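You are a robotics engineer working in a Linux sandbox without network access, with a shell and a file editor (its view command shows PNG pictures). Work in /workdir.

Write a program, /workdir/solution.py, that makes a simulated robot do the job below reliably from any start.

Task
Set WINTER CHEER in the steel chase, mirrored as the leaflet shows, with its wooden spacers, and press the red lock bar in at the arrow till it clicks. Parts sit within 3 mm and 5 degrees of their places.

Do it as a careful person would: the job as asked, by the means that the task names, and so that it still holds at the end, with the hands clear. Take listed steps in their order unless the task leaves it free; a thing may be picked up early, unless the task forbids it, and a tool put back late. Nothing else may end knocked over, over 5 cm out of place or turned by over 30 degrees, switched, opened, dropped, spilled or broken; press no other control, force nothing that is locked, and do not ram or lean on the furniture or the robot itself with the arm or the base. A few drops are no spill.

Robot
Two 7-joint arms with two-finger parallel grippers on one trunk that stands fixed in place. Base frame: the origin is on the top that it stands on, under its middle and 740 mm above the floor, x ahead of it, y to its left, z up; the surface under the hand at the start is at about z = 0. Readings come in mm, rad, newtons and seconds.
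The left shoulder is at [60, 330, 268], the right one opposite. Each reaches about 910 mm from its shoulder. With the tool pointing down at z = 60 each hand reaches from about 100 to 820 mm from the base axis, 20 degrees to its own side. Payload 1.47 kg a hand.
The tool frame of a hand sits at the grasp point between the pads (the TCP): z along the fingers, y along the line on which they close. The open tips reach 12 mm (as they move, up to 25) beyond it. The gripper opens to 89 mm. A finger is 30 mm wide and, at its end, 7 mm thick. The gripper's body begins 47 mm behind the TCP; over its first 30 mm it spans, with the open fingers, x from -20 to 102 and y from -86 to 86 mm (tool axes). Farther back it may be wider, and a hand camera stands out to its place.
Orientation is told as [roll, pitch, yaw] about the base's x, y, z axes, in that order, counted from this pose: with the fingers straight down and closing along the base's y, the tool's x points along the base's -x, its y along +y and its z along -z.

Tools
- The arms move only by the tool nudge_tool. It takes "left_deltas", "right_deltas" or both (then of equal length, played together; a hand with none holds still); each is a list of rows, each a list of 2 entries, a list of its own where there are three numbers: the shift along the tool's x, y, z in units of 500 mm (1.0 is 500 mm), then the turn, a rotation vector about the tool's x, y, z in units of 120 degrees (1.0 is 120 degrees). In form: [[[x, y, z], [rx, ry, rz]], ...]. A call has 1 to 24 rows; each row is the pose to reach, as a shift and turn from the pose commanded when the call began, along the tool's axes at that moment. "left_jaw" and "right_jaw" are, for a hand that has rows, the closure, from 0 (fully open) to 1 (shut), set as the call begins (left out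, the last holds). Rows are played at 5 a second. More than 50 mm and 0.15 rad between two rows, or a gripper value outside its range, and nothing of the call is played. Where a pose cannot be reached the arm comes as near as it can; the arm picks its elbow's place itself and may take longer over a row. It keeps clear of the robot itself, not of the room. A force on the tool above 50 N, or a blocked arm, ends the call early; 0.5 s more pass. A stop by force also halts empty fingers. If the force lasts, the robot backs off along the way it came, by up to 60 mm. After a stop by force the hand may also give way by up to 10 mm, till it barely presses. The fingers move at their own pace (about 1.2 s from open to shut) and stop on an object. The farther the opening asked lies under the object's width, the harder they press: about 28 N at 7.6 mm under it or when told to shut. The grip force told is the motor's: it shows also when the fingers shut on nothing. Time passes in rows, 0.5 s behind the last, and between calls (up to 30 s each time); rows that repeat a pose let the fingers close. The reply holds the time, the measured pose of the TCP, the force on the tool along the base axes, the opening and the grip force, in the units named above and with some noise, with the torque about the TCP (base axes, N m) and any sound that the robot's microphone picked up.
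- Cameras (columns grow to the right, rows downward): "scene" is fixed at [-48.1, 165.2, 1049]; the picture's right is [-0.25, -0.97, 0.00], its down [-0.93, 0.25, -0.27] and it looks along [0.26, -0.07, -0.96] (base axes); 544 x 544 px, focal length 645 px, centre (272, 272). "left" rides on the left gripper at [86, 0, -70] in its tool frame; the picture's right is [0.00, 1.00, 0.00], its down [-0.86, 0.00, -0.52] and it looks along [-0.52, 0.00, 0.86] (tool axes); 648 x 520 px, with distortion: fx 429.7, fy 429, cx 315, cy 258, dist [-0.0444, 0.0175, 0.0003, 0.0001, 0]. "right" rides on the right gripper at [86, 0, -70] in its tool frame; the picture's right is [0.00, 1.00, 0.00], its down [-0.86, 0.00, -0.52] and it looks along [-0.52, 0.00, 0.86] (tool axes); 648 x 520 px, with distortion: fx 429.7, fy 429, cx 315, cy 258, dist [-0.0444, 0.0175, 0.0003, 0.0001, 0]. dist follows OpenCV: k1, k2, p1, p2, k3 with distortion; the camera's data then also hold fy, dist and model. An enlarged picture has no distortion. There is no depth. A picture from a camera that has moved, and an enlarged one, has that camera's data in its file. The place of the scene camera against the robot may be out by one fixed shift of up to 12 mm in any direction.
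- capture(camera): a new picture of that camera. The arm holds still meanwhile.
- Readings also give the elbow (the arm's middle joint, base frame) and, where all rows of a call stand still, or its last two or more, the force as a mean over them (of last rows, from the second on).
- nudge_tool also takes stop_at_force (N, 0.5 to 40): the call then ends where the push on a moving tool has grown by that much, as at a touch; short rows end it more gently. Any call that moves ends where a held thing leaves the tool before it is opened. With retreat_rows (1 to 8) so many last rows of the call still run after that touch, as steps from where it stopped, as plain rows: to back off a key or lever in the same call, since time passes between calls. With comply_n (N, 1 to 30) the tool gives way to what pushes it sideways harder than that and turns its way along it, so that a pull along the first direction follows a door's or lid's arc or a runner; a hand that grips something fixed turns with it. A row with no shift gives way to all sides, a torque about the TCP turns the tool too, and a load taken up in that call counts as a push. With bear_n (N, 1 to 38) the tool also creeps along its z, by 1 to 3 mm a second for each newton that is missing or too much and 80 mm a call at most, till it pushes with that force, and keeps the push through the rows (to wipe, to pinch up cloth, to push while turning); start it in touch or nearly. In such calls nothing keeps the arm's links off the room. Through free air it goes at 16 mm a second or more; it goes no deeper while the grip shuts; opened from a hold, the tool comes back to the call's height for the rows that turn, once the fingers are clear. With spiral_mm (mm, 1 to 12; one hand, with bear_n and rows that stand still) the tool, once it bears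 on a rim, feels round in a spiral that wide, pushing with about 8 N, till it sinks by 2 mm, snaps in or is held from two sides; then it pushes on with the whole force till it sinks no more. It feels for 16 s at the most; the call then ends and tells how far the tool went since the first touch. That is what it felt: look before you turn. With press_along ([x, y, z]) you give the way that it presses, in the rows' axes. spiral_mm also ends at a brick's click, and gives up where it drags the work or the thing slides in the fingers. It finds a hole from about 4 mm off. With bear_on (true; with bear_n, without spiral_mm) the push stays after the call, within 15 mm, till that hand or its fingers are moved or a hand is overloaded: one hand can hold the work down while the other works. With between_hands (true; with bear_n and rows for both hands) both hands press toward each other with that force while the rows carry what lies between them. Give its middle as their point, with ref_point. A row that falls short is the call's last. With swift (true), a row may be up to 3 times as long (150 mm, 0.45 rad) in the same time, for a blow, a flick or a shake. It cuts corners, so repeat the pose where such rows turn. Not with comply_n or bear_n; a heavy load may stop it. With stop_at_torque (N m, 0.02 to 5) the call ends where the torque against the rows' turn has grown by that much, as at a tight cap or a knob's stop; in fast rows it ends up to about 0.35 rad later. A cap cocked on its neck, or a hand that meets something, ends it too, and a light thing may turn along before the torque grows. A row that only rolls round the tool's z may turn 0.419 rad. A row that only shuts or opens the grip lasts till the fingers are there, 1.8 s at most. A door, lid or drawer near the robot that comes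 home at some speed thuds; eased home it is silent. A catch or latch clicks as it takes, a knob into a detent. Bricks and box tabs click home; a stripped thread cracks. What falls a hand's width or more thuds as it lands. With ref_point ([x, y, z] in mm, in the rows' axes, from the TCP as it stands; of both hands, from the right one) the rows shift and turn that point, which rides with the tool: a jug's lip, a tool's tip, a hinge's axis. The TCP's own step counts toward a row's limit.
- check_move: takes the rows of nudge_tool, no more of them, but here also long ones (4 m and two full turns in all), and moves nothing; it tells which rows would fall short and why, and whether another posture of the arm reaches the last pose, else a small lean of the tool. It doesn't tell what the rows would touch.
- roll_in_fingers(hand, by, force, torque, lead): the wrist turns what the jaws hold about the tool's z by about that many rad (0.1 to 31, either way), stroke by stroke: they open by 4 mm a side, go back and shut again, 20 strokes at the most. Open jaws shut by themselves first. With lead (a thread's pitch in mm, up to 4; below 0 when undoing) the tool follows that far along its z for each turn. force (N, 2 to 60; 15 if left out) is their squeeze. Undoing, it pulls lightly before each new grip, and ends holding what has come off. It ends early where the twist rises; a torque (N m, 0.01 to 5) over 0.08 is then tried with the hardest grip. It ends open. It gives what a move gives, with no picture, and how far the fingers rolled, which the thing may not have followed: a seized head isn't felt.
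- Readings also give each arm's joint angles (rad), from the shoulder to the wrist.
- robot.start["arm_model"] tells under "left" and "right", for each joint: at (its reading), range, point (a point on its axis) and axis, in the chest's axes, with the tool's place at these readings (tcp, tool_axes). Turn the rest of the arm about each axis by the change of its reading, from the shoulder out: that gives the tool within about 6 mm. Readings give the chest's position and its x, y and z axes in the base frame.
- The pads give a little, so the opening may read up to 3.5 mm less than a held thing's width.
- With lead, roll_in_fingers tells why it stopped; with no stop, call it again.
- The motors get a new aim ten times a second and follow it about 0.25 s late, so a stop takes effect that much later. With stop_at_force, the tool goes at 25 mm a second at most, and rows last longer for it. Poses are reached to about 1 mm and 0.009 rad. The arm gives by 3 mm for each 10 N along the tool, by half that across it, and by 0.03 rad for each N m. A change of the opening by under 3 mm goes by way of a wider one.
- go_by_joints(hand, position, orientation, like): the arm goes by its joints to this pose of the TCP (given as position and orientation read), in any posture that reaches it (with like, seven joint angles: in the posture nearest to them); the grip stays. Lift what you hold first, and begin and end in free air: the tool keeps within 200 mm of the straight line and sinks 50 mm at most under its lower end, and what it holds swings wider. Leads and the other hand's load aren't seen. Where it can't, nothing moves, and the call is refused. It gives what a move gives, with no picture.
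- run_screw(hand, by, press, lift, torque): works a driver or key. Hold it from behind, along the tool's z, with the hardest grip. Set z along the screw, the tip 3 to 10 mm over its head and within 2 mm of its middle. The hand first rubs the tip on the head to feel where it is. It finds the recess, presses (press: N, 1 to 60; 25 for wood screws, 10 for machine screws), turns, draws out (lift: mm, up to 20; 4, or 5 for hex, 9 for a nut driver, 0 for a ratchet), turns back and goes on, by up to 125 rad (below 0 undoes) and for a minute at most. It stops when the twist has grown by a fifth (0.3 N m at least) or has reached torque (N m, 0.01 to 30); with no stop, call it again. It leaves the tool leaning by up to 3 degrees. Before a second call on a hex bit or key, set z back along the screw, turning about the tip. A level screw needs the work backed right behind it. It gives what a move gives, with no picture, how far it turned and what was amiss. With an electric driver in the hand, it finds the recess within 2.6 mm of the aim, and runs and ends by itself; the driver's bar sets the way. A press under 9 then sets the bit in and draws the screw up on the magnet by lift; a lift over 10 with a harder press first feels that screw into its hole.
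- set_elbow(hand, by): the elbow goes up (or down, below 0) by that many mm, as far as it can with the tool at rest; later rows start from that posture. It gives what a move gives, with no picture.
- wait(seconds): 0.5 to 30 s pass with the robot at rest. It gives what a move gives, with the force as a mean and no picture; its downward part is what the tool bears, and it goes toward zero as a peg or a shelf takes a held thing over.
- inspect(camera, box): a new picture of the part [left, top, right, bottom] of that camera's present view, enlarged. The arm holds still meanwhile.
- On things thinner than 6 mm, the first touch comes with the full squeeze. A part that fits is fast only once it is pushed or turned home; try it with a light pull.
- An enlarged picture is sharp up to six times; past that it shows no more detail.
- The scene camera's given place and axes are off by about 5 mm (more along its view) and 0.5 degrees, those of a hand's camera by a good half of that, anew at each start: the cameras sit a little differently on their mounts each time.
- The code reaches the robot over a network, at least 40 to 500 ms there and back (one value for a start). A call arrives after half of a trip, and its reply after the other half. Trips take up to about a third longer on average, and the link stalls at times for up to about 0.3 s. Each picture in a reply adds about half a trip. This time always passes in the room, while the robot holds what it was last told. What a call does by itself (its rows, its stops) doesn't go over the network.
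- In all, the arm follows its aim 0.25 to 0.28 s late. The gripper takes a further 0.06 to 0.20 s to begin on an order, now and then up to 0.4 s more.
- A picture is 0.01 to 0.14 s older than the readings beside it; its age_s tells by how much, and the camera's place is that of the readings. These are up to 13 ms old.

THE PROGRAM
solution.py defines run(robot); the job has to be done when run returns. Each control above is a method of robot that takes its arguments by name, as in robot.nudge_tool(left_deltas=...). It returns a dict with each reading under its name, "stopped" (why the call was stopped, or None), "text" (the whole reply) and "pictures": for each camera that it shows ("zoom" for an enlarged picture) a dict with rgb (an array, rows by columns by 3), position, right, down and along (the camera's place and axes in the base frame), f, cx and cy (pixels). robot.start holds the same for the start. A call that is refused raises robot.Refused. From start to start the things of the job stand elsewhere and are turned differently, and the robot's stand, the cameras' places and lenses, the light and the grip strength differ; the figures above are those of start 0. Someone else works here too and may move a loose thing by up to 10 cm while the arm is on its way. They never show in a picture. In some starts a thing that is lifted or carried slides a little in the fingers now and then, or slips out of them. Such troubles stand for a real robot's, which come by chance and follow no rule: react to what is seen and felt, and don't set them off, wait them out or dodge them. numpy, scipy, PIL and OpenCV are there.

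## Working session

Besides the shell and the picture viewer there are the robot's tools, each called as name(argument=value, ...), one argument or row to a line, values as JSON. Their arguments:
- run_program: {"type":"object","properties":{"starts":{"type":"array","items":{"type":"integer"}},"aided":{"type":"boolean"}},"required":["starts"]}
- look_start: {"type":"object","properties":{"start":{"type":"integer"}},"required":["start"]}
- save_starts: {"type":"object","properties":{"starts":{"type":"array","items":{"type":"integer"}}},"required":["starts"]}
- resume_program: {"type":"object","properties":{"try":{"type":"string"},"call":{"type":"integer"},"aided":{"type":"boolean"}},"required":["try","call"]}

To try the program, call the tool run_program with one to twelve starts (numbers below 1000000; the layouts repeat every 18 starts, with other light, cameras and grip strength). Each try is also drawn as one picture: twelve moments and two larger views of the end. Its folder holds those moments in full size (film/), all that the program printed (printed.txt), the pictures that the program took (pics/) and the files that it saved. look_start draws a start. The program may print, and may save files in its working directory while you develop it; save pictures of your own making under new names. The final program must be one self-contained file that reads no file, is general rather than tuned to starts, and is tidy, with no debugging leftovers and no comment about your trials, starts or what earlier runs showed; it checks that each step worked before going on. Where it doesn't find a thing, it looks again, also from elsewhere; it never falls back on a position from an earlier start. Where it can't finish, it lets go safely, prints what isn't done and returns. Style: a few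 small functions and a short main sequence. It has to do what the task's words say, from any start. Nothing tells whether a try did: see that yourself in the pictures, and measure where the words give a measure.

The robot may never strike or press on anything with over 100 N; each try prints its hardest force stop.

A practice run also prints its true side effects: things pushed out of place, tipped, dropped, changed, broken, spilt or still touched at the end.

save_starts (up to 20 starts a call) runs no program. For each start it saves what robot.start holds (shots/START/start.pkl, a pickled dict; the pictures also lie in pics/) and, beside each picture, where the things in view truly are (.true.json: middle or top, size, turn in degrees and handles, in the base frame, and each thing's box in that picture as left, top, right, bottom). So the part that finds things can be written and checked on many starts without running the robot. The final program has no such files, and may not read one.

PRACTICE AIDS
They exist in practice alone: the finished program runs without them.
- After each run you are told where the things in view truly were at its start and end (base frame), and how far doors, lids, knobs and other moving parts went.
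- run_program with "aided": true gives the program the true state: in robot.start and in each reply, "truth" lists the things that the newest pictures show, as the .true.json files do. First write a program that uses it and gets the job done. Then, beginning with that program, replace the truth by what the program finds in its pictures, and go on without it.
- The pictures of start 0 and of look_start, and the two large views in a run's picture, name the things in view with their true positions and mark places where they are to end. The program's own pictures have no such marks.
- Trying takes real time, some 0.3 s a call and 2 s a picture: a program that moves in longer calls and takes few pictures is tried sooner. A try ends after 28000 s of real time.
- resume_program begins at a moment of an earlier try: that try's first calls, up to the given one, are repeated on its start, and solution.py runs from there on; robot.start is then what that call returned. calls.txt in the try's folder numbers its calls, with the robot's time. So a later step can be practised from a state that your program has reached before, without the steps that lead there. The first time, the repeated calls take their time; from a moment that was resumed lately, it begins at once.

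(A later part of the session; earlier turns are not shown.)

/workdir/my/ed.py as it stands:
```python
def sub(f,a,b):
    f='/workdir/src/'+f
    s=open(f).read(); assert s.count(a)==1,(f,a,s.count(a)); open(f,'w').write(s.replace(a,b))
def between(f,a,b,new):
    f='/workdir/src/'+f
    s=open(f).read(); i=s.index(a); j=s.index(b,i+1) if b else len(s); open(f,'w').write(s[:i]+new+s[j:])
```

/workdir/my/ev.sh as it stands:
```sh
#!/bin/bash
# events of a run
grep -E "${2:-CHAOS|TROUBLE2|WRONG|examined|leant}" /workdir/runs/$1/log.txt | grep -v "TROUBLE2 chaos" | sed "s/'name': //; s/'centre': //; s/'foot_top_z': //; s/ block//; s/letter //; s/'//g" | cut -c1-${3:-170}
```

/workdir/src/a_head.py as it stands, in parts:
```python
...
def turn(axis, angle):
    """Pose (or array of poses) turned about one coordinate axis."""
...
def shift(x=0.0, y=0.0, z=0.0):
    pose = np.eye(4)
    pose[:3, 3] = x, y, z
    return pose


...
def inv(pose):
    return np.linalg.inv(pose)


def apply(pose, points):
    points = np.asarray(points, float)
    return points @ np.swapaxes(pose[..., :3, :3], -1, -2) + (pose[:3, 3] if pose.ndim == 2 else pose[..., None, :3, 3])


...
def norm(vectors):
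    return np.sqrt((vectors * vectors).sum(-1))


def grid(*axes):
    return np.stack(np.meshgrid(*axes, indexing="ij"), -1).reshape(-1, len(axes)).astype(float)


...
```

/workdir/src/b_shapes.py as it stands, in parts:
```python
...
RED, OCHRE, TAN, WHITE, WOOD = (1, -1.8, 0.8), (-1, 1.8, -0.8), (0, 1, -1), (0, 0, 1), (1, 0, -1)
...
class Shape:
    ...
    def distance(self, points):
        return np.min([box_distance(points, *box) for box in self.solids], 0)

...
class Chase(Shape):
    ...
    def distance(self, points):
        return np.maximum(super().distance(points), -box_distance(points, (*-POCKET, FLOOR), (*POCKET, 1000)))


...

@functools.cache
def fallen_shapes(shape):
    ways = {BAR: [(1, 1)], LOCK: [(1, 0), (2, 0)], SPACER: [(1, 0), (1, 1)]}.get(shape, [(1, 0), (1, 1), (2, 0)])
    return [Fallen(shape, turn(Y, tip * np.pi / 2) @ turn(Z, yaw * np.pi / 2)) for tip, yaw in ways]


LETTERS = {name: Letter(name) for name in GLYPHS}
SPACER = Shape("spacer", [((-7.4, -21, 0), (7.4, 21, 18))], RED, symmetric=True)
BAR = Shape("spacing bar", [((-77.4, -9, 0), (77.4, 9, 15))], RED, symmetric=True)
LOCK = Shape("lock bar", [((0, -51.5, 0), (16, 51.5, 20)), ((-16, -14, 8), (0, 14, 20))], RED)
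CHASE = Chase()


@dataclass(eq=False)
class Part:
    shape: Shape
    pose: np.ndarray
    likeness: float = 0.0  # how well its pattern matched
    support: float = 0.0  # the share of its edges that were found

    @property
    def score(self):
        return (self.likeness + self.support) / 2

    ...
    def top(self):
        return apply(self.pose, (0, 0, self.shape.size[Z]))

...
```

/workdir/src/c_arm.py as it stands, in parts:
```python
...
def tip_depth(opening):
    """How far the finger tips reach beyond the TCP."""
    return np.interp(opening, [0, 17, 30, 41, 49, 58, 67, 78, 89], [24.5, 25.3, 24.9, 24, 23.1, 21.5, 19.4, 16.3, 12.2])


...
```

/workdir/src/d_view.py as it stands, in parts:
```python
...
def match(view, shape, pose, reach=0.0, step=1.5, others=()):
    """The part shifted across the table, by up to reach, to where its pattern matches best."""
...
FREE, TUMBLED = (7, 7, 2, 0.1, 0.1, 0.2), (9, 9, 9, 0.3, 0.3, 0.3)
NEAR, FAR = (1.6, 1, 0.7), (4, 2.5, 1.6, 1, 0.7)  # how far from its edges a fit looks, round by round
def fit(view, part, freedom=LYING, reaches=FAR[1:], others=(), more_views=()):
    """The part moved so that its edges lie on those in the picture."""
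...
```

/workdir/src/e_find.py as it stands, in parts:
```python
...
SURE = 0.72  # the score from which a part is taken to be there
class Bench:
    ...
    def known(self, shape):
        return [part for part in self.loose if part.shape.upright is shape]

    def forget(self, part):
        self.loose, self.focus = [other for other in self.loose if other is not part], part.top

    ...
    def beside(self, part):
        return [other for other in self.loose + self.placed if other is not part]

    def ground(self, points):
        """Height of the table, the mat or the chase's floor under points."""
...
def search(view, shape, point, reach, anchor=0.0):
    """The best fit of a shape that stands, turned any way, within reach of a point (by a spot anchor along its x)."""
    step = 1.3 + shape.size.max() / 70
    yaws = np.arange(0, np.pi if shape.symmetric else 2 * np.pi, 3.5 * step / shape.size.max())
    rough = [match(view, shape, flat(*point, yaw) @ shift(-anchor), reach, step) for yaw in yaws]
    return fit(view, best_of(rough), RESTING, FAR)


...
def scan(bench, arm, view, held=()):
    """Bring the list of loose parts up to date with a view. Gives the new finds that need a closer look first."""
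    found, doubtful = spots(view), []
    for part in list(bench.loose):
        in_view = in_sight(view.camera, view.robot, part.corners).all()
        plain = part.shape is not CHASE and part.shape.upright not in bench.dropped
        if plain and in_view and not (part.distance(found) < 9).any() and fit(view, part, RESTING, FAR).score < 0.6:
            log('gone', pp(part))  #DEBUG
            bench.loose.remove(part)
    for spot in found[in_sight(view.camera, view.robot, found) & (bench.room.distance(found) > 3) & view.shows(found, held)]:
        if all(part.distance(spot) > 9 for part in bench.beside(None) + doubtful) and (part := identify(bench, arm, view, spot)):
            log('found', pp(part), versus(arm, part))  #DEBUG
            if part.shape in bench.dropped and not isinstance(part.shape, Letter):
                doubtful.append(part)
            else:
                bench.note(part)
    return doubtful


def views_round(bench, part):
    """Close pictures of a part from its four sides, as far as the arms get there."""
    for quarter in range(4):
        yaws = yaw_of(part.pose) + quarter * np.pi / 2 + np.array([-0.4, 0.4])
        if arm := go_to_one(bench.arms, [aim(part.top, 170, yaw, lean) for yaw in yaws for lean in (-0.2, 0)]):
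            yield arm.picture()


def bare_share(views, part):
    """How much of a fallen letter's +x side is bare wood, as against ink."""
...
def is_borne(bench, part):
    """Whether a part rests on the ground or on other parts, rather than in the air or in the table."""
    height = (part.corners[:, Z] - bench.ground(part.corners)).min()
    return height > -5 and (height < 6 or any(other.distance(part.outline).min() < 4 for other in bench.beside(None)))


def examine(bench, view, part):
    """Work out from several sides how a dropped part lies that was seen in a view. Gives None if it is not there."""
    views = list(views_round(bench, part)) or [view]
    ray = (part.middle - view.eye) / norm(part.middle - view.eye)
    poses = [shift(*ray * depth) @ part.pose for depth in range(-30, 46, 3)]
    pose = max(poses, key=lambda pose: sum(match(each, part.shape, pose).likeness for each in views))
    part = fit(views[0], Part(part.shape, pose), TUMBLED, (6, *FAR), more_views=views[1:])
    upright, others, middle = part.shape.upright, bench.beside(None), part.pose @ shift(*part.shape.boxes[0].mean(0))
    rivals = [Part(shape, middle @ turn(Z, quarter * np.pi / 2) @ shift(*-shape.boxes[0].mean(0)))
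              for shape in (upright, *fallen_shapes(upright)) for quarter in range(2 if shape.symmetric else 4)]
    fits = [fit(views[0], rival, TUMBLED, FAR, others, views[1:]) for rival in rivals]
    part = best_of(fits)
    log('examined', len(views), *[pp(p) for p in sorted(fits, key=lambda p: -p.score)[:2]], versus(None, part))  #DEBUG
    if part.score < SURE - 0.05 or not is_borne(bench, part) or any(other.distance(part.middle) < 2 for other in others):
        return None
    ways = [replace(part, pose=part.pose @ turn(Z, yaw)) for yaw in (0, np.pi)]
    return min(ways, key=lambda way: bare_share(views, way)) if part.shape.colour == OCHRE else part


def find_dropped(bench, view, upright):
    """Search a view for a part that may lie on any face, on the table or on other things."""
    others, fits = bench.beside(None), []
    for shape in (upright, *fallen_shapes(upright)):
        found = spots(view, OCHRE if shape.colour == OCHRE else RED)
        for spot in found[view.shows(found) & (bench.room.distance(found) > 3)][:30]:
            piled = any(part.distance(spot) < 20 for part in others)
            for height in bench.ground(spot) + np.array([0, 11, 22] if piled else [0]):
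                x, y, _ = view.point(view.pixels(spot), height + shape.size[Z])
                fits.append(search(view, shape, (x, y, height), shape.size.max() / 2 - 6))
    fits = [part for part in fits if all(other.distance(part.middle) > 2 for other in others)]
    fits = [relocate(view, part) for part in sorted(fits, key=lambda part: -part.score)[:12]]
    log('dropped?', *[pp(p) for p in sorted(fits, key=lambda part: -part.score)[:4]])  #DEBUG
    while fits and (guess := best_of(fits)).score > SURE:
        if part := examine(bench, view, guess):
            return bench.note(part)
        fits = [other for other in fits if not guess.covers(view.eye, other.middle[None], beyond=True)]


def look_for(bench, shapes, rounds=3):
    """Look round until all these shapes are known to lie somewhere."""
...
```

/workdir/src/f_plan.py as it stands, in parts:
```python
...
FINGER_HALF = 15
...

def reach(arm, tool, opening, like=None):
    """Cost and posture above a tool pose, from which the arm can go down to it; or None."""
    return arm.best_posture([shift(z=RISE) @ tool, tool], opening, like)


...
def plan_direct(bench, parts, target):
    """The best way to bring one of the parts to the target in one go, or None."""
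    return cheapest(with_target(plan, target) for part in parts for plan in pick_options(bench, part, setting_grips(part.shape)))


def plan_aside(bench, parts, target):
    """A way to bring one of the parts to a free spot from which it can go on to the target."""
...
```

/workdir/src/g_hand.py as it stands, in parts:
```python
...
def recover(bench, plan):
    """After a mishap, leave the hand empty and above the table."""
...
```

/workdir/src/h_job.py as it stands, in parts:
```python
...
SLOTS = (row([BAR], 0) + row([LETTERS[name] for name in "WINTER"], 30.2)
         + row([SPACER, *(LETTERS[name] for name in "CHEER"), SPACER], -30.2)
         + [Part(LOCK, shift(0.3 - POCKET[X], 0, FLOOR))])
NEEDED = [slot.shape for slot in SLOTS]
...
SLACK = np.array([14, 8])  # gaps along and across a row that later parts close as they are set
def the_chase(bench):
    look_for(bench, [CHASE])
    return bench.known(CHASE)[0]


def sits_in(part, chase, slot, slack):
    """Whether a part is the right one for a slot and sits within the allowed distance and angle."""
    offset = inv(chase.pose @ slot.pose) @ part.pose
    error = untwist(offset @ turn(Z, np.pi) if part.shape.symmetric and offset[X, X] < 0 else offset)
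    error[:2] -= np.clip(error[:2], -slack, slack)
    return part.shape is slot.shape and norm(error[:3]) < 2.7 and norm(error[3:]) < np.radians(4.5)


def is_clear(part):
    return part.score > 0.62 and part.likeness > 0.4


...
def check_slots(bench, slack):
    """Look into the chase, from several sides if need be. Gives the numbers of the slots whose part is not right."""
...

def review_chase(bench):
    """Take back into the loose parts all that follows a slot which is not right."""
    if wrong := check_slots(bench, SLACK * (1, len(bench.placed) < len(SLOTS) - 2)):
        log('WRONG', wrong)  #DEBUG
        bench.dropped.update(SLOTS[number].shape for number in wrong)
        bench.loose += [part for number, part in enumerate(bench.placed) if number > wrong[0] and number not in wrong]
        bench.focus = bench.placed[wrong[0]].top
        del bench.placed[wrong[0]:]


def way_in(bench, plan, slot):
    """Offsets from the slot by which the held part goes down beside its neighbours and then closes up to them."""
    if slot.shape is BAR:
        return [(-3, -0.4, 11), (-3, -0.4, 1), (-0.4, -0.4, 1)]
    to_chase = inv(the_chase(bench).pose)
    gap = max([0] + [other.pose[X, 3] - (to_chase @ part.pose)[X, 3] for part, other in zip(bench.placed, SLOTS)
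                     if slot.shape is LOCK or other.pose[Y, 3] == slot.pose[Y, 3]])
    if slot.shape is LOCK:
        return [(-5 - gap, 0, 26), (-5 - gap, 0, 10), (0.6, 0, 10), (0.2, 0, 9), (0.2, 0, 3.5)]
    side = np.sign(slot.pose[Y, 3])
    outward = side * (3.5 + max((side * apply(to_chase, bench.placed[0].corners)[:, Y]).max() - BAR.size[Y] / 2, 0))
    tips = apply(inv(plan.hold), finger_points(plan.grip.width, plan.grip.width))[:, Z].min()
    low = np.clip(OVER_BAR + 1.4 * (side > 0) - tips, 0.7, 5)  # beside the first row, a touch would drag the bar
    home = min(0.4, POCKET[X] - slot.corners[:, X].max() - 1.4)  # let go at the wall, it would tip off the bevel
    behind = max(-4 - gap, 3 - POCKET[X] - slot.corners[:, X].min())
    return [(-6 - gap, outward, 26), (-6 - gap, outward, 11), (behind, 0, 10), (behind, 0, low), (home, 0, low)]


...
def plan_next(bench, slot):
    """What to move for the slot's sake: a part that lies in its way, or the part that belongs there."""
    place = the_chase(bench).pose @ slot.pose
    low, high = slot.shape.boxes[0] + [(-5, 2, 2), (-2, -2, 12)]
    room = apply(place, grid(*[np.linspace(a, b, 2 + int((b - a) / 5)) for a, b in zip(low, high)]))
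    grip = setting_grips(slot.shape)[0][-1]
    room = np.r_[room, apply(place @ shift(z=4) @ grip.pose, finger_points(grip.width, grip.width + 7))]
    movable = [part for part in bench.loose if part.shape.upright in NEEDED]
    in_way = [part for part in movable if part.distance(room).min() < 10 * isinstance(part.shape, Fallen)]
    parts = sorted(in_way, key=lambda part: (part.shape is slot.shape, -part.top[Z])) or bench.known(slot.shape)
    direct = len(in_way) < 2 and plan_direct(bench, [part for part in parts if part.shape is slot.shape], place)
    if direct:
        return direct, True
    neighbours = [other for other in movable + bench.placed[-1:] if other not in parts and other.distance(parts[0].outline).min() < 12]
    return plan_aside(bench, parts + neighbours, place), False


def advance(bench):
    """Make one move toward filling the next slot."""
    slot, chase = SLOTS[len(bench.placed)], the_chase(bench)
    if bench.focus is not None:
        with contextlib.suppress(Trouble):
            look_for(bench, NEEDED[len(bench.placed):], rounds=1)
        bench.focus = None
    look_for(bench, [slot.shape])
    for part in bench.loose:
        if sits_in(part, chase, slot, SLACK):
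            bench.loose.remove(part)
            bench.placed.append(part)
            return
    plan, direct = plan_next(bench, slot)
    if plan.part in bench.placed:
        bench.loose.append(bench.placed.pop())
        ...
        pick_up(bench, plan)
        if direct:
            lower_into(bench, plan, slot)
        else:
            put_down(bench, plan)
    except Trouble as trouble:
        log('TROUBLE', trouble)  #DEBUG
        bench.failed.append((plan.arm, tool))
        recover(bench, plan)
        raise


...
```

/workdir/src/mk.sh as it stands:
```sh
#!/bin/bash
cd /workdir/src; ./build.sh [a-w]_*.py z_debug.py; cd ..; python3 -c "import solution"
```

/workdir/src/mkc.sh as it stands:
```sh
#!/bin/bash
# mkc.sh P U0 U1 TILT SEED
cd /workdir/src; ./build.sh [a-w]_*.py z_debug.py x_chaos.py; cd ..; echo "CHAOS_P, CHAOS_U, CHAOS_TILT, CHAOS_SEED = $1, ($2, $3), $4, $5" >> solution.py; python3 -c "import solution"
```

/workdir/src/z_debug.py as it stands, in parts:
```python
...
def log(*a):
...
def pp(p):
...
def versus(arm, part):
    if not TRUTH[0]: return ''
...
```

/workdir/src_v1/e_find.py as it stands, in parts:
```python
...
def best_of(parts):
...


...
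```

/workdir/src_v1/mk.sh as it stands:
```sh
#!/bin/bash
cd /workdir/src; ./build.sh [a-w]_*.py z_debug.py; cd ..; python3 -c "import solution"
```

```bash
cd /workdir/my; cat ../src/build.sh ../src/x_chaos.py; cat > e1.py <<'EOF'
from ed import *
sub('b_shapes.py','LOCK: [(1, 0), (2, 0)]','LOCK: [(1, 0), (1, 2), (2, 0)]')
between('f_plan.py','@functools.cache\ndef finger_points','def reach(','''@functools.cache
def finger_points(width, opening, gap=2):
    """Points, in the tool's frame, that fill the room the fingers take as they open from a gap beside a width."""
    levels = [(0, 7), (8, 13), (16, 13), (30, 16), (46, 26), (75, 60 - opening / 6)]
    along = np.linspace(-FINGER_HALF, FINGER_HALF, 11)
    finger = np.concatenate([grid(along, np.linspace(width / 2 + gap, opening / 2 + thickness, 6), [tip_depth(width) - up])
                             for up, thickness in levels])
    return np.r_[finger, finger * (1, -1, 1)]


def free_opening(bench, part, tool, width, margin=0.7):
    """The widest opening round a grip on a part at which the fingers neither touch nor pinch other things, or None."""
    others = [other for other in bench.beside(part) if other.distance(tool[:3, 3]) < 110]
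    for opening in width + np.array([16, 12, 9, 6, 4]):
        points = apply(tool, finger_points(width, opening))
        swept = np.r_[points, apply(tool, finger_points(width, opening, gap=-2))]
        gaps = [other.distance(points if other.shape is CHASE else swept).min() for other in others]
        if min([*gaps, (points[:, Z] - bench.room.ground(points)).min()]) > margin:
            return opening
    return None


''')
sub('e_find.py','''            if part.shape in bench.dropped and not isinstance(part.shape, Letter):
''','''            if part.shape in bench.dropped and not (isinstance(part.shape, Letter) and norm(part.pose[:2, Z]) < 0.06):
''')
between('e_find.py','def examine(','def find_dropped','''def examine(bench, view, part):
    """Work out from several sides what lies, and how, where a dropped part was seen in a view. Gives None if nothing does."""
    views = list(views_round(bench, part)) or [view]
    ray = (part.middle - view.eye) / norm(part.middle - view.eye)
    poses = [shift(*ray * depth) @ part.pose for depth in range(-30, 46, 3)]
    pose = max(poses, key=lambda pose: sum(match(each, part.shape, pose).likeness for each in views))
    part = fit(views[0], Part(part.shape, pose), TUMBLED, (6, *FAR), more_views=views[1:])
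    upright, others, middle = part.shape.upright, bench.beside(None), part.pose @ shift(*part.shape.boxes[0].mean(0))
    rivals = [Part(shape, middle @ turn(Z, quarter * np.pi / 2) @ shift(*-shape.boxes[0].mean(0)))
              for shape in (upright, *fallen_shapes(upright)) for quarter in range(2 if shape.symmetric else 4)]
    rivals += [search(views[0], shape, (*part.middle[:2], bench.ground(part.middle)), 14) for shape in LETTERS.values()]
    fits = [fit(views[0], rival, TUMBLED, FAR, others, views[1:]) for rival in rivals]
    part = best_of(fits)
    log('examined', len(views), *[pp(p) for p in sorted(fits, key=lambda p: -p.score)[:2]], versus(None, part))  #DEBUG
    plausible = (len(views) > 2 or is_borne(bench, part)) and all(other.distance(part.middle) > 2 for other in others)
    if part.score < SURE - 0.05 or not plausible:
        return None
    ways = [replace(part, pose=part.pose @ turn(Z, yaw)) for yaw in (0, np.pi)]
    return min(ways, key=lambda way: bare_share(views, way)) if part.shape.colour == OCHRE else part


''')
sub('h_job.py','''def is_clear(part):''','''def movable(bench):
    return [part for part in bench.loose if part.shape.upright in NEEDED]


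def on_chase(bench):
    """The loose parts that lie in the chase or on it."""
    to_chase = inv(the_chase(bench).pose)
    return [part for part in movable(bench) if (abs(apply(to_chase, part.outline)) < (*CHASE.size[:2] / 2, 100)).all(1).any()]


def strays(bench):
    """The parts on the chase that are in no slot of theirs."""
    return [part for part in on_chase(bench) if not any(sits_in(part, the_chase(bench), slot, SLACK) for slot in SLOTS)]


def is_clear(part):''')
between('h_job.py','def review_chase','def way_in','''def review_chase(bench):
    """Take back into the loose parts all that follows a slot which is not right, unless a stray part may hide it."""
    wrong = check_slots(bench, SLACK * (1, len(bench.placed) < len(SLOTS) - 2))
    if wrong and not strays(bench):
        log('WRONG', wrong)  #DEBUG
        bench.dropped.update(SLOTS[number].shape for number in wrong)
        bench.loose += [part for number, part in enumerate(bench.placed) if number > wrong[0] and number not in wrong]
        bench.focus = bench.placed[wrong[0]].top
        del bench.placed[wrong[0]:]


def find_missing(bench):
    """If something has gone missing, look round once for the parts that are still to be set."""
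    if bench.focus is not None:
        with contextlib.suppress(Trouble):
            look_for(bench, NEEDED[len(bench.placed):], rounds=1)
        bench.focus = None


''')
between('h_job.py','''    movable = [part for part in bench.loose if part.shape.upright in NEEDED]
    in_way''','''    look_for(bench, [slot.shape])''','''    in_way = [part for part in movable(bench)
              if part in strays(bench) or part.distance(room).min() < 10 * isinstance(part.shape, Fallen)]
    parts = sorted(in_way, key=lambda part: (part.shape is slot.shape, -part.top[Z])) or bench.known(slot.shape)
    direct = len(in_way) < 2 and plan_direct(bench, [part for part in parts if part.shape is slot.shape], place)
    if direct:
        return direct, True
    gaps = {other: other.distance(parts[0].outline).min() for other in movable(bench) + bench.placed[-1:] if other not in parts}
    crowd = on_chase(bench) + bench.placed[-1:] if in_way else []
    return plan_aside(bench, parts + [other for other in sorted(gaps, key=gaps.get) if gaps[other] < 12 or other in crowd], place), False


def advance(bench):
    """Make one move toward filling the next slot."""
    slot, chase = SLOTS[len(bench.placed)], the_chase(bench)
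''')
sub('h_job.py','''        recover(bench, plan)
        raise
''','''        if plan.part in bench.loose and plan.part.shape.upright in bench.dropped:
            bench.forget(plan.part)
        recover(bench, plan)
        raise
''')
sub('h_job.py','''            review_chase(bench)
            advance(bench)
''','''            find_missing(bench)
            review_chase(bench)
            find_missing(bench)
            advance(bench)
''')
EOF
python3 e1.py; cd ../src; ./mk.sh; cd ../my; cat t31.py
```

```text
#!/bin/bash
cd /workdir/src; cat "$@" > /workdir/solution.py

CHAOS = {}
_carry = carry
def carry(plan, target):
    arm = plan.arm
    rng = CHAOS.setdefault('rng', np.random.default_rng(int(abs(arm.robot.start['left_position'][0]) * 10) + CHAOS_SEED))
    n = CHAOS.get(plan.part.shape.name, 0)
    if n < 1 and not isinstance(plan.part.shape, Fallen) and rng.random() < CHAOS_P and (CHAOS_U[1] < 1 or plan.target[Z, 3] > 4):
        CHAOS[plan.part.shape.name] = n + 1
        goal = shift(z=RISE) @ target @ inv(plan.hold)
        way = (goal - arm.tool)[:3, 3] * (1, 1, 0)
        u = rng.uniform(*CHAOS_U)
        tilt = rng.uniform(-1, 1) * CHAOS_TILT
        there = shift(*way * u) @ shift(z=12 * abs(tilt)) @ arm.tool @ shift(z=30) @ turn(Y, tilt) @ shift(z=-30)
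        if u > 1:
            there = shift(*rng.uniform(-1, 1, 2) * (u - 1) * 60) @ goal @ turn(Z, rng.uniform(-1, 1) * (u - 1))
        found = arm.best_posture([there], like=arm.joints)
        if found:
            arm.travel(found[1])
            step = there[:3, :3].T @ (way / norm(way) * (rng.uniform(5, 40) if u < 1 else 1))
            arm.nudge(np.r_[step, 0, 0, 0], row_length=norm(step) / 3, opening=plan.grip.width + 12)
            arm.set_opening(max(plan.grip.width - 10, 0))
            v = arm.picture()
            t = min(TRUTH[0], key=lambda t: np.linalg.norm(np.array(t['centre'][:2]) - arm.tool[:2, 3]) + 1000 * (plan.part.shape.name.lower().replace('spacer', 'spacing block') not in t['name'].replace('letter ', '').replace(' block', '') .replace('spacing', 'spacing block').replace('block bar', 'bar').split('|')), default={})
            log('CHAOS', plan.part.shape.name, 'u', u, 'tilt', tilt, {k: t.get(k) for k in ('name', 'centre', 'yaw', 'tilt', 'foot_top_z')})
            raise Trouble('chaos')
    return _carry(plan, target)
# offline feasibility of all layouts
import time,pickle,glob
from fake import *
from solution import *
os.chdir('/tmp')
by={s.name:s for s in (*LETTERS.values(),SPACER,BAR,LOCK,CHASE)}
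def bench_of(k):
    run=sorted(r for r in glob.glob('/workdir/runs/*/bench.pkl') if int(r.split('start')[1].split('/')[0])%18==k and r.split('/')[3]>'016')[-1]
    b=Bench(Fake(k)); room,loose,_=pickle.load(open(run,'rb')); vars(b.room).update(room)
    b.loose=[Part(by[n],p) for n,p in loose]
    for p in b.loose: p.pose=flat(*p.pose[:2,3],b.room.ground(p.top),yaw_of(p.pose))
    return b
if __name__=='__main__':
  for k in map(int,sys.argv[1:]):
    b=bench_of(k); out=[]; t=time.time()
    for a in b.arms: a.park()
    for _ in range(25):
        if len(b.placed)==15: break
        slot=SLOTS[len(b.placed)]
        if not b.known(slot.shape): out.append('MISSING '+slot.shape.name); b.placed.append(Part(slot.shape,b.known(CHASE)[0].pose@slot.pose)); continue
        try: p,direct=plan_next(b,slot)
        except Trouble as e: out.append('!!'+str(e)); b.placed.append(Part(slot.shape,b.known(CHASE)[0].pose@slot.pose)); continue
        g=min(p.arm.clearance(q[None],p.opening)[0] for q in (p.joints,reach(p.arm,p.target@p.grip.pose,50)[1]))
        if p.cost>3 or not direct or g<25: out.append(f"{p.part.shape.name}{'' if direct else '~'}:{p.arm.side[0]}{p.cost:.1f}/{g:.0f}")
        p.part.pose=p.target
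        if direct: b.loose.remove(p.part); b.placed.append(p.part)
    print(k,round(time.time()-t),*out,flush=True)
```

```bash
cd /workdir/my; python3 - <<'EOF'
from ed import *
sub('h_job.py','''    to_chase = inv(the_chase(bench).pose)
    return [part for part in movable(bench) if (abs(apply(to_chase, part.outline)) < (*CHASE.size[:2] / 2, 100)).all(1).any()]
''','''    to_chase, half = inv(the_chase(bench).pose), CHASE.size[:2] / 2 - 2
    return [part for part in movable(bench) if (abs(apply(to_chase, part.outline)[:, :2]) < half).all(1).any()]
''')
EOF
cd ../src; ./mk.sh; cd ../my; (python3 t31.py 0 1 2 3 4 5 6 7 8 > /tmp/a.txt &  python3 t31.py 9 10 11 12 13 14 15 16 17 > /tmp/b.txt; wait); cat /tmp/a.txt /tmp/b.txt
cat > ../src/strip.sh <<'EOF'
#!/bin/bash
cd /workdir/src; cat [a-w]_*.py | grep -v '#DEBUG$' > /workdir/solution.py; cd ..; python3 -c "import solution"; wc -l solution.py
EOF
chmod +x ../src/strip.sh
```

```text
0 4 I:r4.1/8 E~:r3.9/30
1 7 N:l3.3/19 E~:l3.7/35 C:l3.6/38 E~:l5.0/15 MISSING E R~:l5.5/11 spacer~:r7.3/52
2 4 N~:l3.6/23
3 4 T~:l4.3/27
4 4 N~:l3.8/30 E:l3.9/16
5 6 T~:l4.8/22 E~:l5.0/28 spacer~:r4.2/26
6 3 I~:l4.7/29 N:r3.9/39 spacer:l3.7/10
7 4 E:r3.0/18 spacer~:l2.1/44
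8 4 N~:l3.6/32 spacer:r3.8/18
9 3 I:l3.1/36 N:l3.1/17 R~:l2.4/69
10 8 W:l3.0/21 E:l3.6/10 E~:l9.8/9 E~:r4.2/29 R~:r4.7/18 lock bar~:r3.8/34
11 6 W~:l2.5/47 T:l2.0/24 R~:r4.1/42 spacer:l2.3/23
12 6 N~:l2.8/35 R~:r4.1/52 spacer~:l3.4/23
13 2 MISSING N R:r3.0/16
14 6 H~:l4.0/31 R~:r4.4/38 spacer~:r5.7/53
15 6 I~:l2.0/52 E~:l1.6/64
16 3 MISSING R spacer~:l4.0/31
17 5 W~:l3.6/24 E~:r7.4/10
```

```bash
cd /workdir/src; ./mkc.sh 0.8 0.65 1.35 0.3 1
```

```text
(no output)
```

run_program(
  starts=[2,12,5,16],
  aided=true,
)

```text
start 2: the program ran to its end; ended at 1499 s after 1060 calls; force stops 0; side effects: none; picture: runs/022_start2/film.png
truly, at the start (base frame, mm): steel chase middle [315.0, 32.0, 8.0], turned -91.0 degrees; letter w block middle [355.0, -153.0, 12.0], turned -80.0 degrees; letter i block middle [521.0, 377.0, 10.0], turned -133.0 degrees; letter n block middle [114.0, -51.0, 10.0], turned 19.0 degrees; letter t block middle [184.0, 119.0, 10.0], turned -174.0 degrees; letter e block middle [193.0, 227.0, 10.0], turned 166.0 degrees; letter r block middle [277.0, -337.0, 10.0], turned -180.0 degrees; spacing block middle [415.0, 225.0, 9.0], turned -36.0 degrees; letter c block middle [200.0, -167.0, 11.0], turned 92.0 degrees; letter h block middle [465.0, -59.0, 12.0], turned -87.0 degrees; letter e block middle [465.0, 294.0, 12.0], turned -131.0 degrees; letter e block middle [467.0, 97.0, 12.0], turned 131.0 degrees; letter r block middle [350.0, 178.0, 12.0], turned 33.0 degrees; spacing block middle [251.0, -284.0, 9.0], turned -80.0 degrees; spacing bar middle [414.0, 45.0, 8.0], turned -91.0 degrees; lock bar middle [374.0, 326.0, 10.0], turned 131.0 degrees
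truly, at the end (base frame, mm): steel chase middle [315.0, 32.0, 8.0], turned -91.0 degrees; letter w block middle [344.0, -34.0, 20.0], turned -91.0 degrees; letter i block middle [345.0, -7.0, 20.0], turned -91.0 degrees; letter n block middle [345.0, 13.0, 20.0], turned -91.0 degrees; letter t block middle [346.0, 38.0, 20.0], turned -91.0 degrees; letter e block middle [284.0, 25.0, 20.0], turned -91.0 degrees; letter r block middle [347.0, 86.0, 20.0], turned -91.0 degrees; spacing block middle [283.0, -46.0, 17.0], turned 89.0 degrees; letter c block middle [283.0, -26.0, 20.0], turned -91.0 degrees; letter h block middle [284.0, 1.0, 20.0], turned -91.0 degrees; letter e block middle [346.0, 61.0, 20.0], turned -91.0 degrees; letter e block middle [285.0, 48.0, 20.0], turned -91.0 degrees; letter r block middle [286.0, 73.0, 20.0], turned -91.0 degrees; spacing block middle [286.0, 94.0, 17.0], turned 89.0 degrees; spacing bar middle [315.0, 23.0, 16.0], turned 89.0 degrees; lock bar middle [317.0, 117.0, 18.0], turned -91.0 degrees

start 12: the program ran to its end; ended at 1836 s after 1361 calls; force stops 0; side effects: none; picture: runs/022_start12/film.png
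truly, at the start (base frame, mm): steel chase middle [303.0, -84.0, 8.0], turned -92.0 degrees; letter w block middle [334.0, -337.0, 12.0], turned -99.0 degrees; letter i block middle [370.0, 159.0, 12.0], turned -37.0 degrees; letter n block middle [84.0, -89.0, 10.0], turned 42.0 degrees; letter t block middle [340.0, -259.0, 12.0], turned 40.0 degrees; letter e block middle [191.0, -215.0, 10.0], turned 37.0 degrees; letter r block middle [528.0, -443.0, 10.0], turned -122.0 degrees; spacing block middle [417.0, -33.0, 9.0], turned -59.0 degrees; letter c block middle [508.0, -374.0, 11.0], turned 70.0 degrees; letter h block middle [484.0, 46.0, 12.0], turned 50.0 degrees; letter e block middle [433.0, 120.0, 12.0], turned 17.0 degrees; letter e block middle [268.0, -454.0, 11.0], turned -22.0 degrees; letter r block middle [93.0, 74.0, 10.0], turned 67.0 degrees; spacing block middle [184.0, -284.0, 7.0], turned 97.0 degrees; spacing bar middle [489.0, -178.0, 8.0], turned -82.0 degrees; lock bar middle [387.0, 57.0, 10.0], turned 94.0 degrees
truly, at the end (base frame, mm): steel chase middle [303.0, -84.0, 8.0], turned -92.0 degrees; letter w block middle [332.0, -151.0, 20.0], turned -92.0 degrees; letter i block middle [333.0, -124.0, 20.0], turned 88.0 degrees; letter n block middle [333.0, -104.0, 20.0], turned -92.0 degrees; letter t block middle [334.0, -79.0, 20.0], turned -92.0 degrees; letter e block middle [335.0, -55.0, 20.0], turned -92.0 degrees; letter r block middle [336.0, -30.0, 20.0], turned -92.0 degrees; spacing block middle [270.0, -162.0, 17.0], turned 88.0 degrees; letter c block middle [270.0, -141.0, 20.0], turned -92.0 degrees; letter h block middle [271.0, -115.0, 20.0], turned -92.0 degrees; letter e block middle [275.0, -68.0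, 20.0], turned -92.0 degrees; letter e block middle [273.0, -90.0, 20.0], turned -92.0 degrees; letter r block middle [275.0, -43.0, 20.0], turned -92.0 degrees; spacing block middle [276.0, -22.0, 17.0], turned 88.0 degrees; spacing bar middle [304.0, -93.0, 16.0], turned 88.0 degrees; lock bar middle [307.0, 1.0, 18.0], turned -93.0 degrees

start 5: the program ran to its end; ended at 3030 s after 1868 calls; force stops 0; side effects: none; picture: runs/022_start5/film.png
truly, at the start (base frame, mm): steel chase middle [259.0, -42.0, 8.0], turned -96.0 degrees; letter w block middle [441.0, -377.0, 12.0], turned 2.0 degrees; letter i block middle [386.0, 202.0, 12.0], turned 77.0 degrees; letter n block middle [432.0, -155.0, 12.0], turned 101.0 degrees; letter t block middle [136.0, -258.0, 10.0], turned 57.0 degrees; letter e block middle [66.0, -73.0, 10.0], turned -82.0 degrees; letter r block middle [277.0, -251.0, 12.0], turned -176.0 degrees; spacing block middle [495.0, 200.0, 7.0], turned 65.0 degrees; letter c block middle [128.0, -66.0, 10.0], turned -174.0 degrees; letter h block middle [433.0, 40.0, 12.0], turned 136.0 degrees; letter e block middle [301.0, 166.0, 12.0], turned 82.0 degrees; letter e block middle [299.0, -191.0, 12.0], turned 71.0 degrees; letter r block middle [136.0, 83.0, 10.0], turned -134.0 degrees; spacing block middle [366.0, -402.0, 8.0], turned -58.0 degrees; spacing bar middle [369.0, -29.0, 8.0], turned -93.0 degrees; lock bar middle [354.0, 252.0, 10.0], turned 89.0 degrees
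truly, at the end (base frame, mm): steel chase middle [259.0, -42.0, 8.0], turned -96.0 degrees; letter w block middle [284.0, -109.0, 20.0], turned -96.0 degrees; letter i block middle [286.0, -82.0, 20.0], turned -95.0 degrees; letter n block middle [288.0, -62.0, 20.0], turned -95.0 degrees; letter t block middle [291.0, -37.0, 20.0], turned -95.0 degrees; letter e block middle [229.0, -46.0, 20.0], turned -96.0 degrees; letter r block middle [296.0, 16.0, 20.0], turned -95.0 degrees; spacing block middle [236.0, 23.0, 17.0], turned -95.0 degrees; letter c block middle [224.0, -97.0, 20.0], turned -96.0 degrees; letter h block middle [227.0, -70.0, 20.0], turned -96.0 degrees; letter e block middle [293.0, -13.0, 20.0], turned -95.0 degrees; letter e block middle [231.0, -23.0, 20.0], turned -96.0 degrees; letter r block middle [233.0, 2.0, 20.0], turned -96.0 degrees; spacing block middle [222.0, -117.0, 17.0], turned -96.0 degrees; spacing bar middle [259.0, -50.0, 16.0], turned 84.0 degrees; lock bar middle [395.0, 29.0, 16.0], turned 0.0 degrees
Not done: the lock bar is not seen in the fingers. Still to be set and locked: lock bar.

start 16: the program ran to its end; ended at 6307 s after 3647 calls; force stops 0; side effects: none; picture: runs/022_start16/film.png
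truly, at the start (base frame, mm): steel chase middle [278.0, -55.0, 7.0], turned 1.0 degrees; letter w block middle [423.0, -256.0, 12.0], turned -149.0 degrees; letter i block middle [202.0, 163.0, 11.0], turned 101.0 degrees; letter n block middle [261.0, -161.0, 12.0], turned -107.0 degrees; letter t block middle [177.0, -256.0, 10.0], turned 155.0 degrees; letter e block middle [370.0, 311.0, 12.0], turned -100.0 degrees; letter r block middle [513.0, -357.0, 10.0], turned 44.0 degrees; spacing block middle [536.0, 193.0, 7.0], turned -5.0 degrees; letter c block middle [220.0, -358.0, 11.0], turned 132.0 degrees; letter h block middle [420.0, 194.0, 12.0], turned -95.0 degrees; letter e block middle [367.0, 141.0, 12.0], turned 48.0 degrees; letter e block middle [429.0, -385.0, 10.0], turned -4.0 degrees; letter r block middle [265.0, 58.0, 12.0], turned 164.0 degrees; spacing block middle [175.0, -191.0, 7.0], turned 67.0 degrees; spacing bar middle [419.0, -3.0, 8.0], turned -91.0 degrees; lock bar middle [369.0, 263.0, 10.0], turned -88.0 degrees
truly, at the end (base frame, mm): steel chase middle [278.0, -55.0, 7.0], turned 1.0 degrees; letter w block middle [343.0, -24.0, 20.0], turned 1.0 degrees; letter i block middle [316.0, -24.0, 19.0], turned 1.0 degrees; letter n block middle [296.0, -24.0, 19.0], turned 1.0 degrees; letter t block middle [271.0, -25.0, 19.0], turned 1.0 degrees; letter e block middle [263.0, -86.0, 19.0], turned 1.0 degrees; letter r block middle [222.0, -25.0, 18.0], turned 1.0 degrees; spacing block middle [217.0, -86.0, 15.0], turned -179.0 degrees; letter c block middle [337.0, -85.0, 19.0], turned 1.0 degrees; letter h block middle [311.0, -85.0, 19.0], turned 1.0 degrees; letter e block middle [286.0, -85.0, 19.0], turned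 1.0 degrees; letter e block middle [247.0, -25.0, 18.0], turned 1.0 degrees; letter r block middle [238.0, -86.0, 18.0], turned 1.0 degrees; spacing block middle [357.0, -84.0, 17.0], turned 1.0 degrees; spacing bar middle [287.0, -55.0, 15.0], turned -179.0 degrees; lock bar middle [193.0, -56.0, 16.0], turned 1.0 degrees
```

```bash
cd /workdir; grep -c leant runs/022*/log.txt; my/ev.sh 022_start5 "CHAOS|TROUBLE2|WRONG|examined|PLAN" 150 | tail -45
```

```text
runs/022_start12/log.txt:0
runs/022_start16/log.txt:0
runs/022_start2/log.txt:0
runs/022_start5/log.txt:0
1098 PLAN E(303.1 -191.9 1.1 / -0.7 -0.3 71.1) 0.99 0.84; right (-5.9 0.0 37.2 / 180.0 0.0 180.0) 1.51 direct
1111 TROUBLE2 stopped (right hand): the held thing left the tool; the commanded pose is now the measured one
1143 examined 4 E*[20. 42. 23.](242.3 -28.4 17.6 / -28.5 -1.3 88.8) 0.84 0.73; E*[23. 42. 20.](241.2 -28.4 19.6 / -28.2 0.9 88.4) 0.78 0.58; TRUE e d=
1152 PLAN E*[20. 42. 23.](242.3 -28.4 17.6 / -28.5 -1.3 88.8) 0.84 0.73; right (-0.0 -0.0 35.5 / -180.0 0.0 -90.0) 1.96 (394.0 5.0 0.0 / 0.0 0.0 180.0
1193 examined 4 E*[20. 42. 23.](393.9 5.2 -0.3 / 0.2 0.6 -0.1) 0.87 0.79; E*[23. 42. 20.](395.0 5.2 2.2 / -0.4 -1.1 -1.8) 0.80 0.55; TRUE e d=[1.   0.
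1197 PLAN E(62.4 -73.1 -0.9 / 0.4 -0.0 -81.7) 0.98 0.91; left (8.2 -0.0 31.6 / 180.0 20.1 -0.0) 4.81 (306.0 115.0 0.0 / 0.0 0.0 -90.0)
1218 PLAN E(306.3 114.8 0.5 / -0.3 -0.4 -89.4) 0.98 0.91; right (-5.9 0.0 37.2 / 180.0 0.0 180.0) 1.33 direct
1242 PLAN E*[20. 42. 23.](393.9 5.2 -0.3 / -0.2 -0.6 179.9) 0.87 0.79; left (15.4 0.0 30.4 / 180.0 -40.1 180.0) 4.97 (394.0 5.0 8.5 / 0.0 -56.8 0.0)
1268 PLAN E(374.3 4.5 -0.3 / -0.8 0.1 -178.1) 0.97 0.90; right (-5.9 0.0 37.2 / 180.0 0.0 180.0) 1.29 direct
1289 PLAN R(131.9 84.3 -1.3 / 0.5 -0.1 -133.1) 0.96 0.89; right (-4.1 0.0 37.2 / 180.0 0.0 180.0) 1.3 direct
1314 PLAN spacer(495.0 198.3 -1.5 / -0.4 -0.9 64.7) 0.95 0.90; right (0.0 14.0 33.2 / 180.0 0.0 90.0) 4.05 (394.0 -39.0 0.0 / 0.0 0.0 90.0)
1337 PLAN spacer(393.9 -38.5 -0.0 / -2.0 -0.0 90.0) 0.95 0.90; left (-9.8 0.0 36.1 / 180.0 0.0 180.0) 1.54 direct
1359 PLAN lock bar(351.2 248.6 1.1 / 1.5 0.9 89.1) 0.97 0.91; left (-16.5 -0.0 35.0 / 180.0 0.0 -0.0) 1.77 direct
1368 TROUBLE2 the lock bar is not seen in the fingers
1452 examined 4 lock bar*[ 20. 103.  32.](354.0 236.3 -15.3 / 0.0 10.0 91.0) 0.93 0.65; lock bar*[ 20. 103.  32.](353.9 236.7 -15.4 / -0.2 -9.0 -89.1)
1457 PLAN lock bar*[ 20. 103.  32.](354.0 236.3 -15.3 / 0.0 10.0 91.0) 0.93 0.65; left (-0.0 -0.0 48.2 / -180.0 0.0 -90.0) 1.07 (394.0 -17.0 0.0 / 0.0
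1559 examined 4 lock bar*[ 20. 103.  32.](396.5 -19.8 -16.4 / -0.2 3.0 -178.9) 0.91 0.53; lock bar*[ 20. 103.  32.](395.7 -19.9 -16.0 / -0.1 -1.5 1.0)
1563 PLAN lock bar*[ 20. 103.  32.](396.5 -19.8 -16.4 / -0.2 3.0 -178.9) 0.91 0.53; right (0.0 0.0 48.2 / 180.0 0.0 90.0) 1.38 (394.0 5.0 0.0 / 0.0 0.
1703 examined 4 lock bar*[ 20. 103.  32.](398.1 6.1 -16.1 / 0.4 -3.6 179.1) 0.90 0.55; lock bar*[ 20. 103.  32.](397.6 6.1 -16.3 / -0.3 4.4 -0.9) 0.91
1707 PLAN lock bar*[ 20. 103.  32.](398.1 6.1 -16.1 / 0.4 -3.6 179.1) 0.90 0.55; left (-0.0 -0.0 48.2 / -180.0 0.0 -90.0) 1.35 (394.0 -17.0 0.0 / 0.0 
1716 TROUBLE2 the lock bar is not seen in the fingers
1816 examined 4 lock bar*[ 20. 103.  32.](398.6 3.9 -16.1 / -0.6 -4.9 178.2) 0.87 0.61; lock bar*[ 20. 103.  32.](398.3 4.0 -16.3 / 0.7 5.3 -1.8) 0.88
1821 PLAN lock bar*[ 20. 103.  32.](398.6 3.9 -16.1 / -0.6 -4.9 178.2) 0.87 0.61; right (-0.0 -0.0 48.2 / -180.0 0.0 -90.0) 1.12 (394.0 5.0 0.0 / 0.0 
1965 examined 4 lock bar*[ 20. 103.  32.](391.1 5.7 -16.2 / -0.4 4.4 -0.4) 0.90 0.57; lock bar*[ 20. 103.  32.](391.3 5.7 -16.0 / 0.5 -4.1 179.6) 0.90
1970 PLAN lock bar*[ 20. 103.  32.](391.1 5.7 -16.2 / -0.4 4.4 -0.4) 0.90 0.57; right (-0.0 -0.0 48.2 / -180.0 0.0 -90.0) 1.36 (394.0 -17.0 0.0 / 0.0 
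2123 examined 4 lock bar*[ 20. 103.  32.](395.2 -16.7 -15.5 / -0.7 0.5 -2.6) 0.90 0.61; lock bar*[ 20. 103.  32.](395.5 -16.6 -15.7 / 0.5 0.3 177.4) 0
2129 PLAN lock bar*[ 20. 103.  32.](395.2 -16.7 -15.5 / -0.7 0.5 -2.6) 0.90 0.61; right (0.0 0.0 48.2 / 180.0 0.0 90.0) 1.12 (394.0 27.0 0.0 / 0.0 0.0
2274 examined 4 lock bar*[ 20. 103.  32.](392.7 27.7 -15.8 / -0.3 0.3 -0.4) 0.92 0.55; lock bar*[ 20. 103.  32.](393.0 27.8 -15.9 / 0.2 0.4 179.7) 0.9
2280 PLAN lock bar*[ 20. 103.  32.](392.7 27.7 -15.8 / -0.3 0.3 -0.4) 0.92 0.55; right (0.0 0.0 48.2 / 180.0 0.0 90.0) 1.12 (394.0 -39.0 0.0 / 0.0 0.0
2409 examined 4 lock bar*[ 20. 103.  32.](396.0 -38.5 -15.8 / 0.3 2.6 -179.2) 0.90 0.53; lock bar*[ 20. 103.  32.](395.6 -38.5 -15.8 / -0.3 -1.8 0.7) 
2415 PLAN lock bar*[ 20. 103.  32.](396.0 -38.5 -15.8 / 0.3 2.6 -179.2) 0.90 0.53; left (0.0 0.0 48.2 / 180.0 0.0 90.0) 1.37 (394.0 27.0 0.0 / 0.0 0.0
2549 examined 4 lock bar*[ 20. 103.  32.](390.4 28.0 -16.4 / -0.2 4.9 -0.5) 0.89 0.55; lock bar*[ 20. 103.  32.](390.6 28.1 -16.2 / 0.0 -4.5 179.5) 0.
2554 PLAN lock bar*[ 20. 103.  32.](390.4 28.0 -16.4 / -0.2 4.9 -0.5) 0.89 0.55; left (0.0 0.0 48.2 / 180.0 0.0 90.0) 1.33 (394.0 5.0 0.0 / 0.0 0.0 18
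2650 examined 4 lock bar*[ 20. 103.  32.](393.6 4.5 -16.5 / -0.0 3.7 179.2) 0.91 0.54; lock bar*[ 20. 103.  32.](392.9 4.4 -16.0 / -0.1 -2.3 -0.9) 0.9
2656 PLAN lock bar*[ 20. 103.  32.](393.6 4.5 -16.5 / -0.0 3.7 179.2) 0.91 0.54; left (0.0 0.0 48.2 / 180.0 0.0 90.0) 1.36 (394.0 27.0 0.0 / 0.0 0.0 0
2822 examined 4 lock bar*[ 20. 103.  32.](392.1 27.8 -16.0 / -0.6 -4.8 175.2) 0.88 0.62; lock bar*[ 20. 103.  32.](391.9 27.8 -16.2 / 0.7 5.0 -4.8) 0.
2827 PLAN lock bar*[ 20. 103.  32.](392.1 27.8 -16.0 / -0.6 -4.8 175.2) 0.88 0.62; left (0.0 0.0 48.2 / 180.0 0.0 90.0) 1.12 (394.0 27.0 0.0 / 0.0 0.0
2919 examined 4 lock bar*[ 20. 103.  32.](393.7 25.8 -16.5 / -0.2 -1.1 -179.6) 0.92 0.63; lock bar*[ 20. 103.  32.](393.1 25.9 -16.7 / 0.4 2.2 0.3) 0.
2924 PLAN lock bar*[ 20. 103.  32.](393.7 25.8 -16.5 / -0.2 -1.1 -179.6) 0.92 0.63; left (-0.0 -0.0 48.2 / -180.0 0.0 -90.0) 1.36 (394.0 5.0 0.0 / 0.0
3023 examined 4 lock bar*[ 20. 103.  32.](395.8 3.9 -16.6 / -0.2 2.7 -179.6) 0.92 0.58; lock bar*[ 20. 103.  32.](394.8 3.8 -16.3 / 0.1 -0.9 0.4) 0.92
3028 PLAN lock bar*[ 20. 103.  32.](395.8 3.9 -16.6 / -0.2 2.7 -179.6) 0.92 0.58; left (0.0 0.0 48.2 / 180.0 0.0 90.0) 1.11 (394.0 5.0 0.0 / 0.0 0.0 1
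3139 examined 4 lock bar*[ 20. 103.  32.](396.5 4.3 -16.1 / 0.2 -0.6 1.2) 0.91 0.54; lock bar*[ 20. 103.  32.](397.0 4.3 -16.4 / -0.2 1.5 -178.8) 0.91
3145 PLAN lock bar*[ 20. 103.  32.](396.5 4.3 -16.1 / 0.2 -0.6 1.2) 0.91 0.54; right (0.0 0.0 48.2 / 180.0 0.0 90.0) 1.11 (394.0 -39.0 0.0 / 0.0 0.0 0
3268 examined 4 lock bar*[ 20. 103.  32.](395.8 -38.7 -15.9 / -0.3 -0.6 0.6) 0.91 0.55; lock bar*[ 20. 103.  32.](396.0 -38.7 -15.9 / 0.2 0.9 -179.3) 
3273 PLAN lock bar*[ 20. 103.  32.](395.8 -38.7 -15.9 / -0.3 -0.6 0.6) 0.91 0.55; right (0.0 0.0 48.2 / 180.0 0.0 90.0) 1.11 (394.0 27.0 0.0 / 0.0 0.0
```

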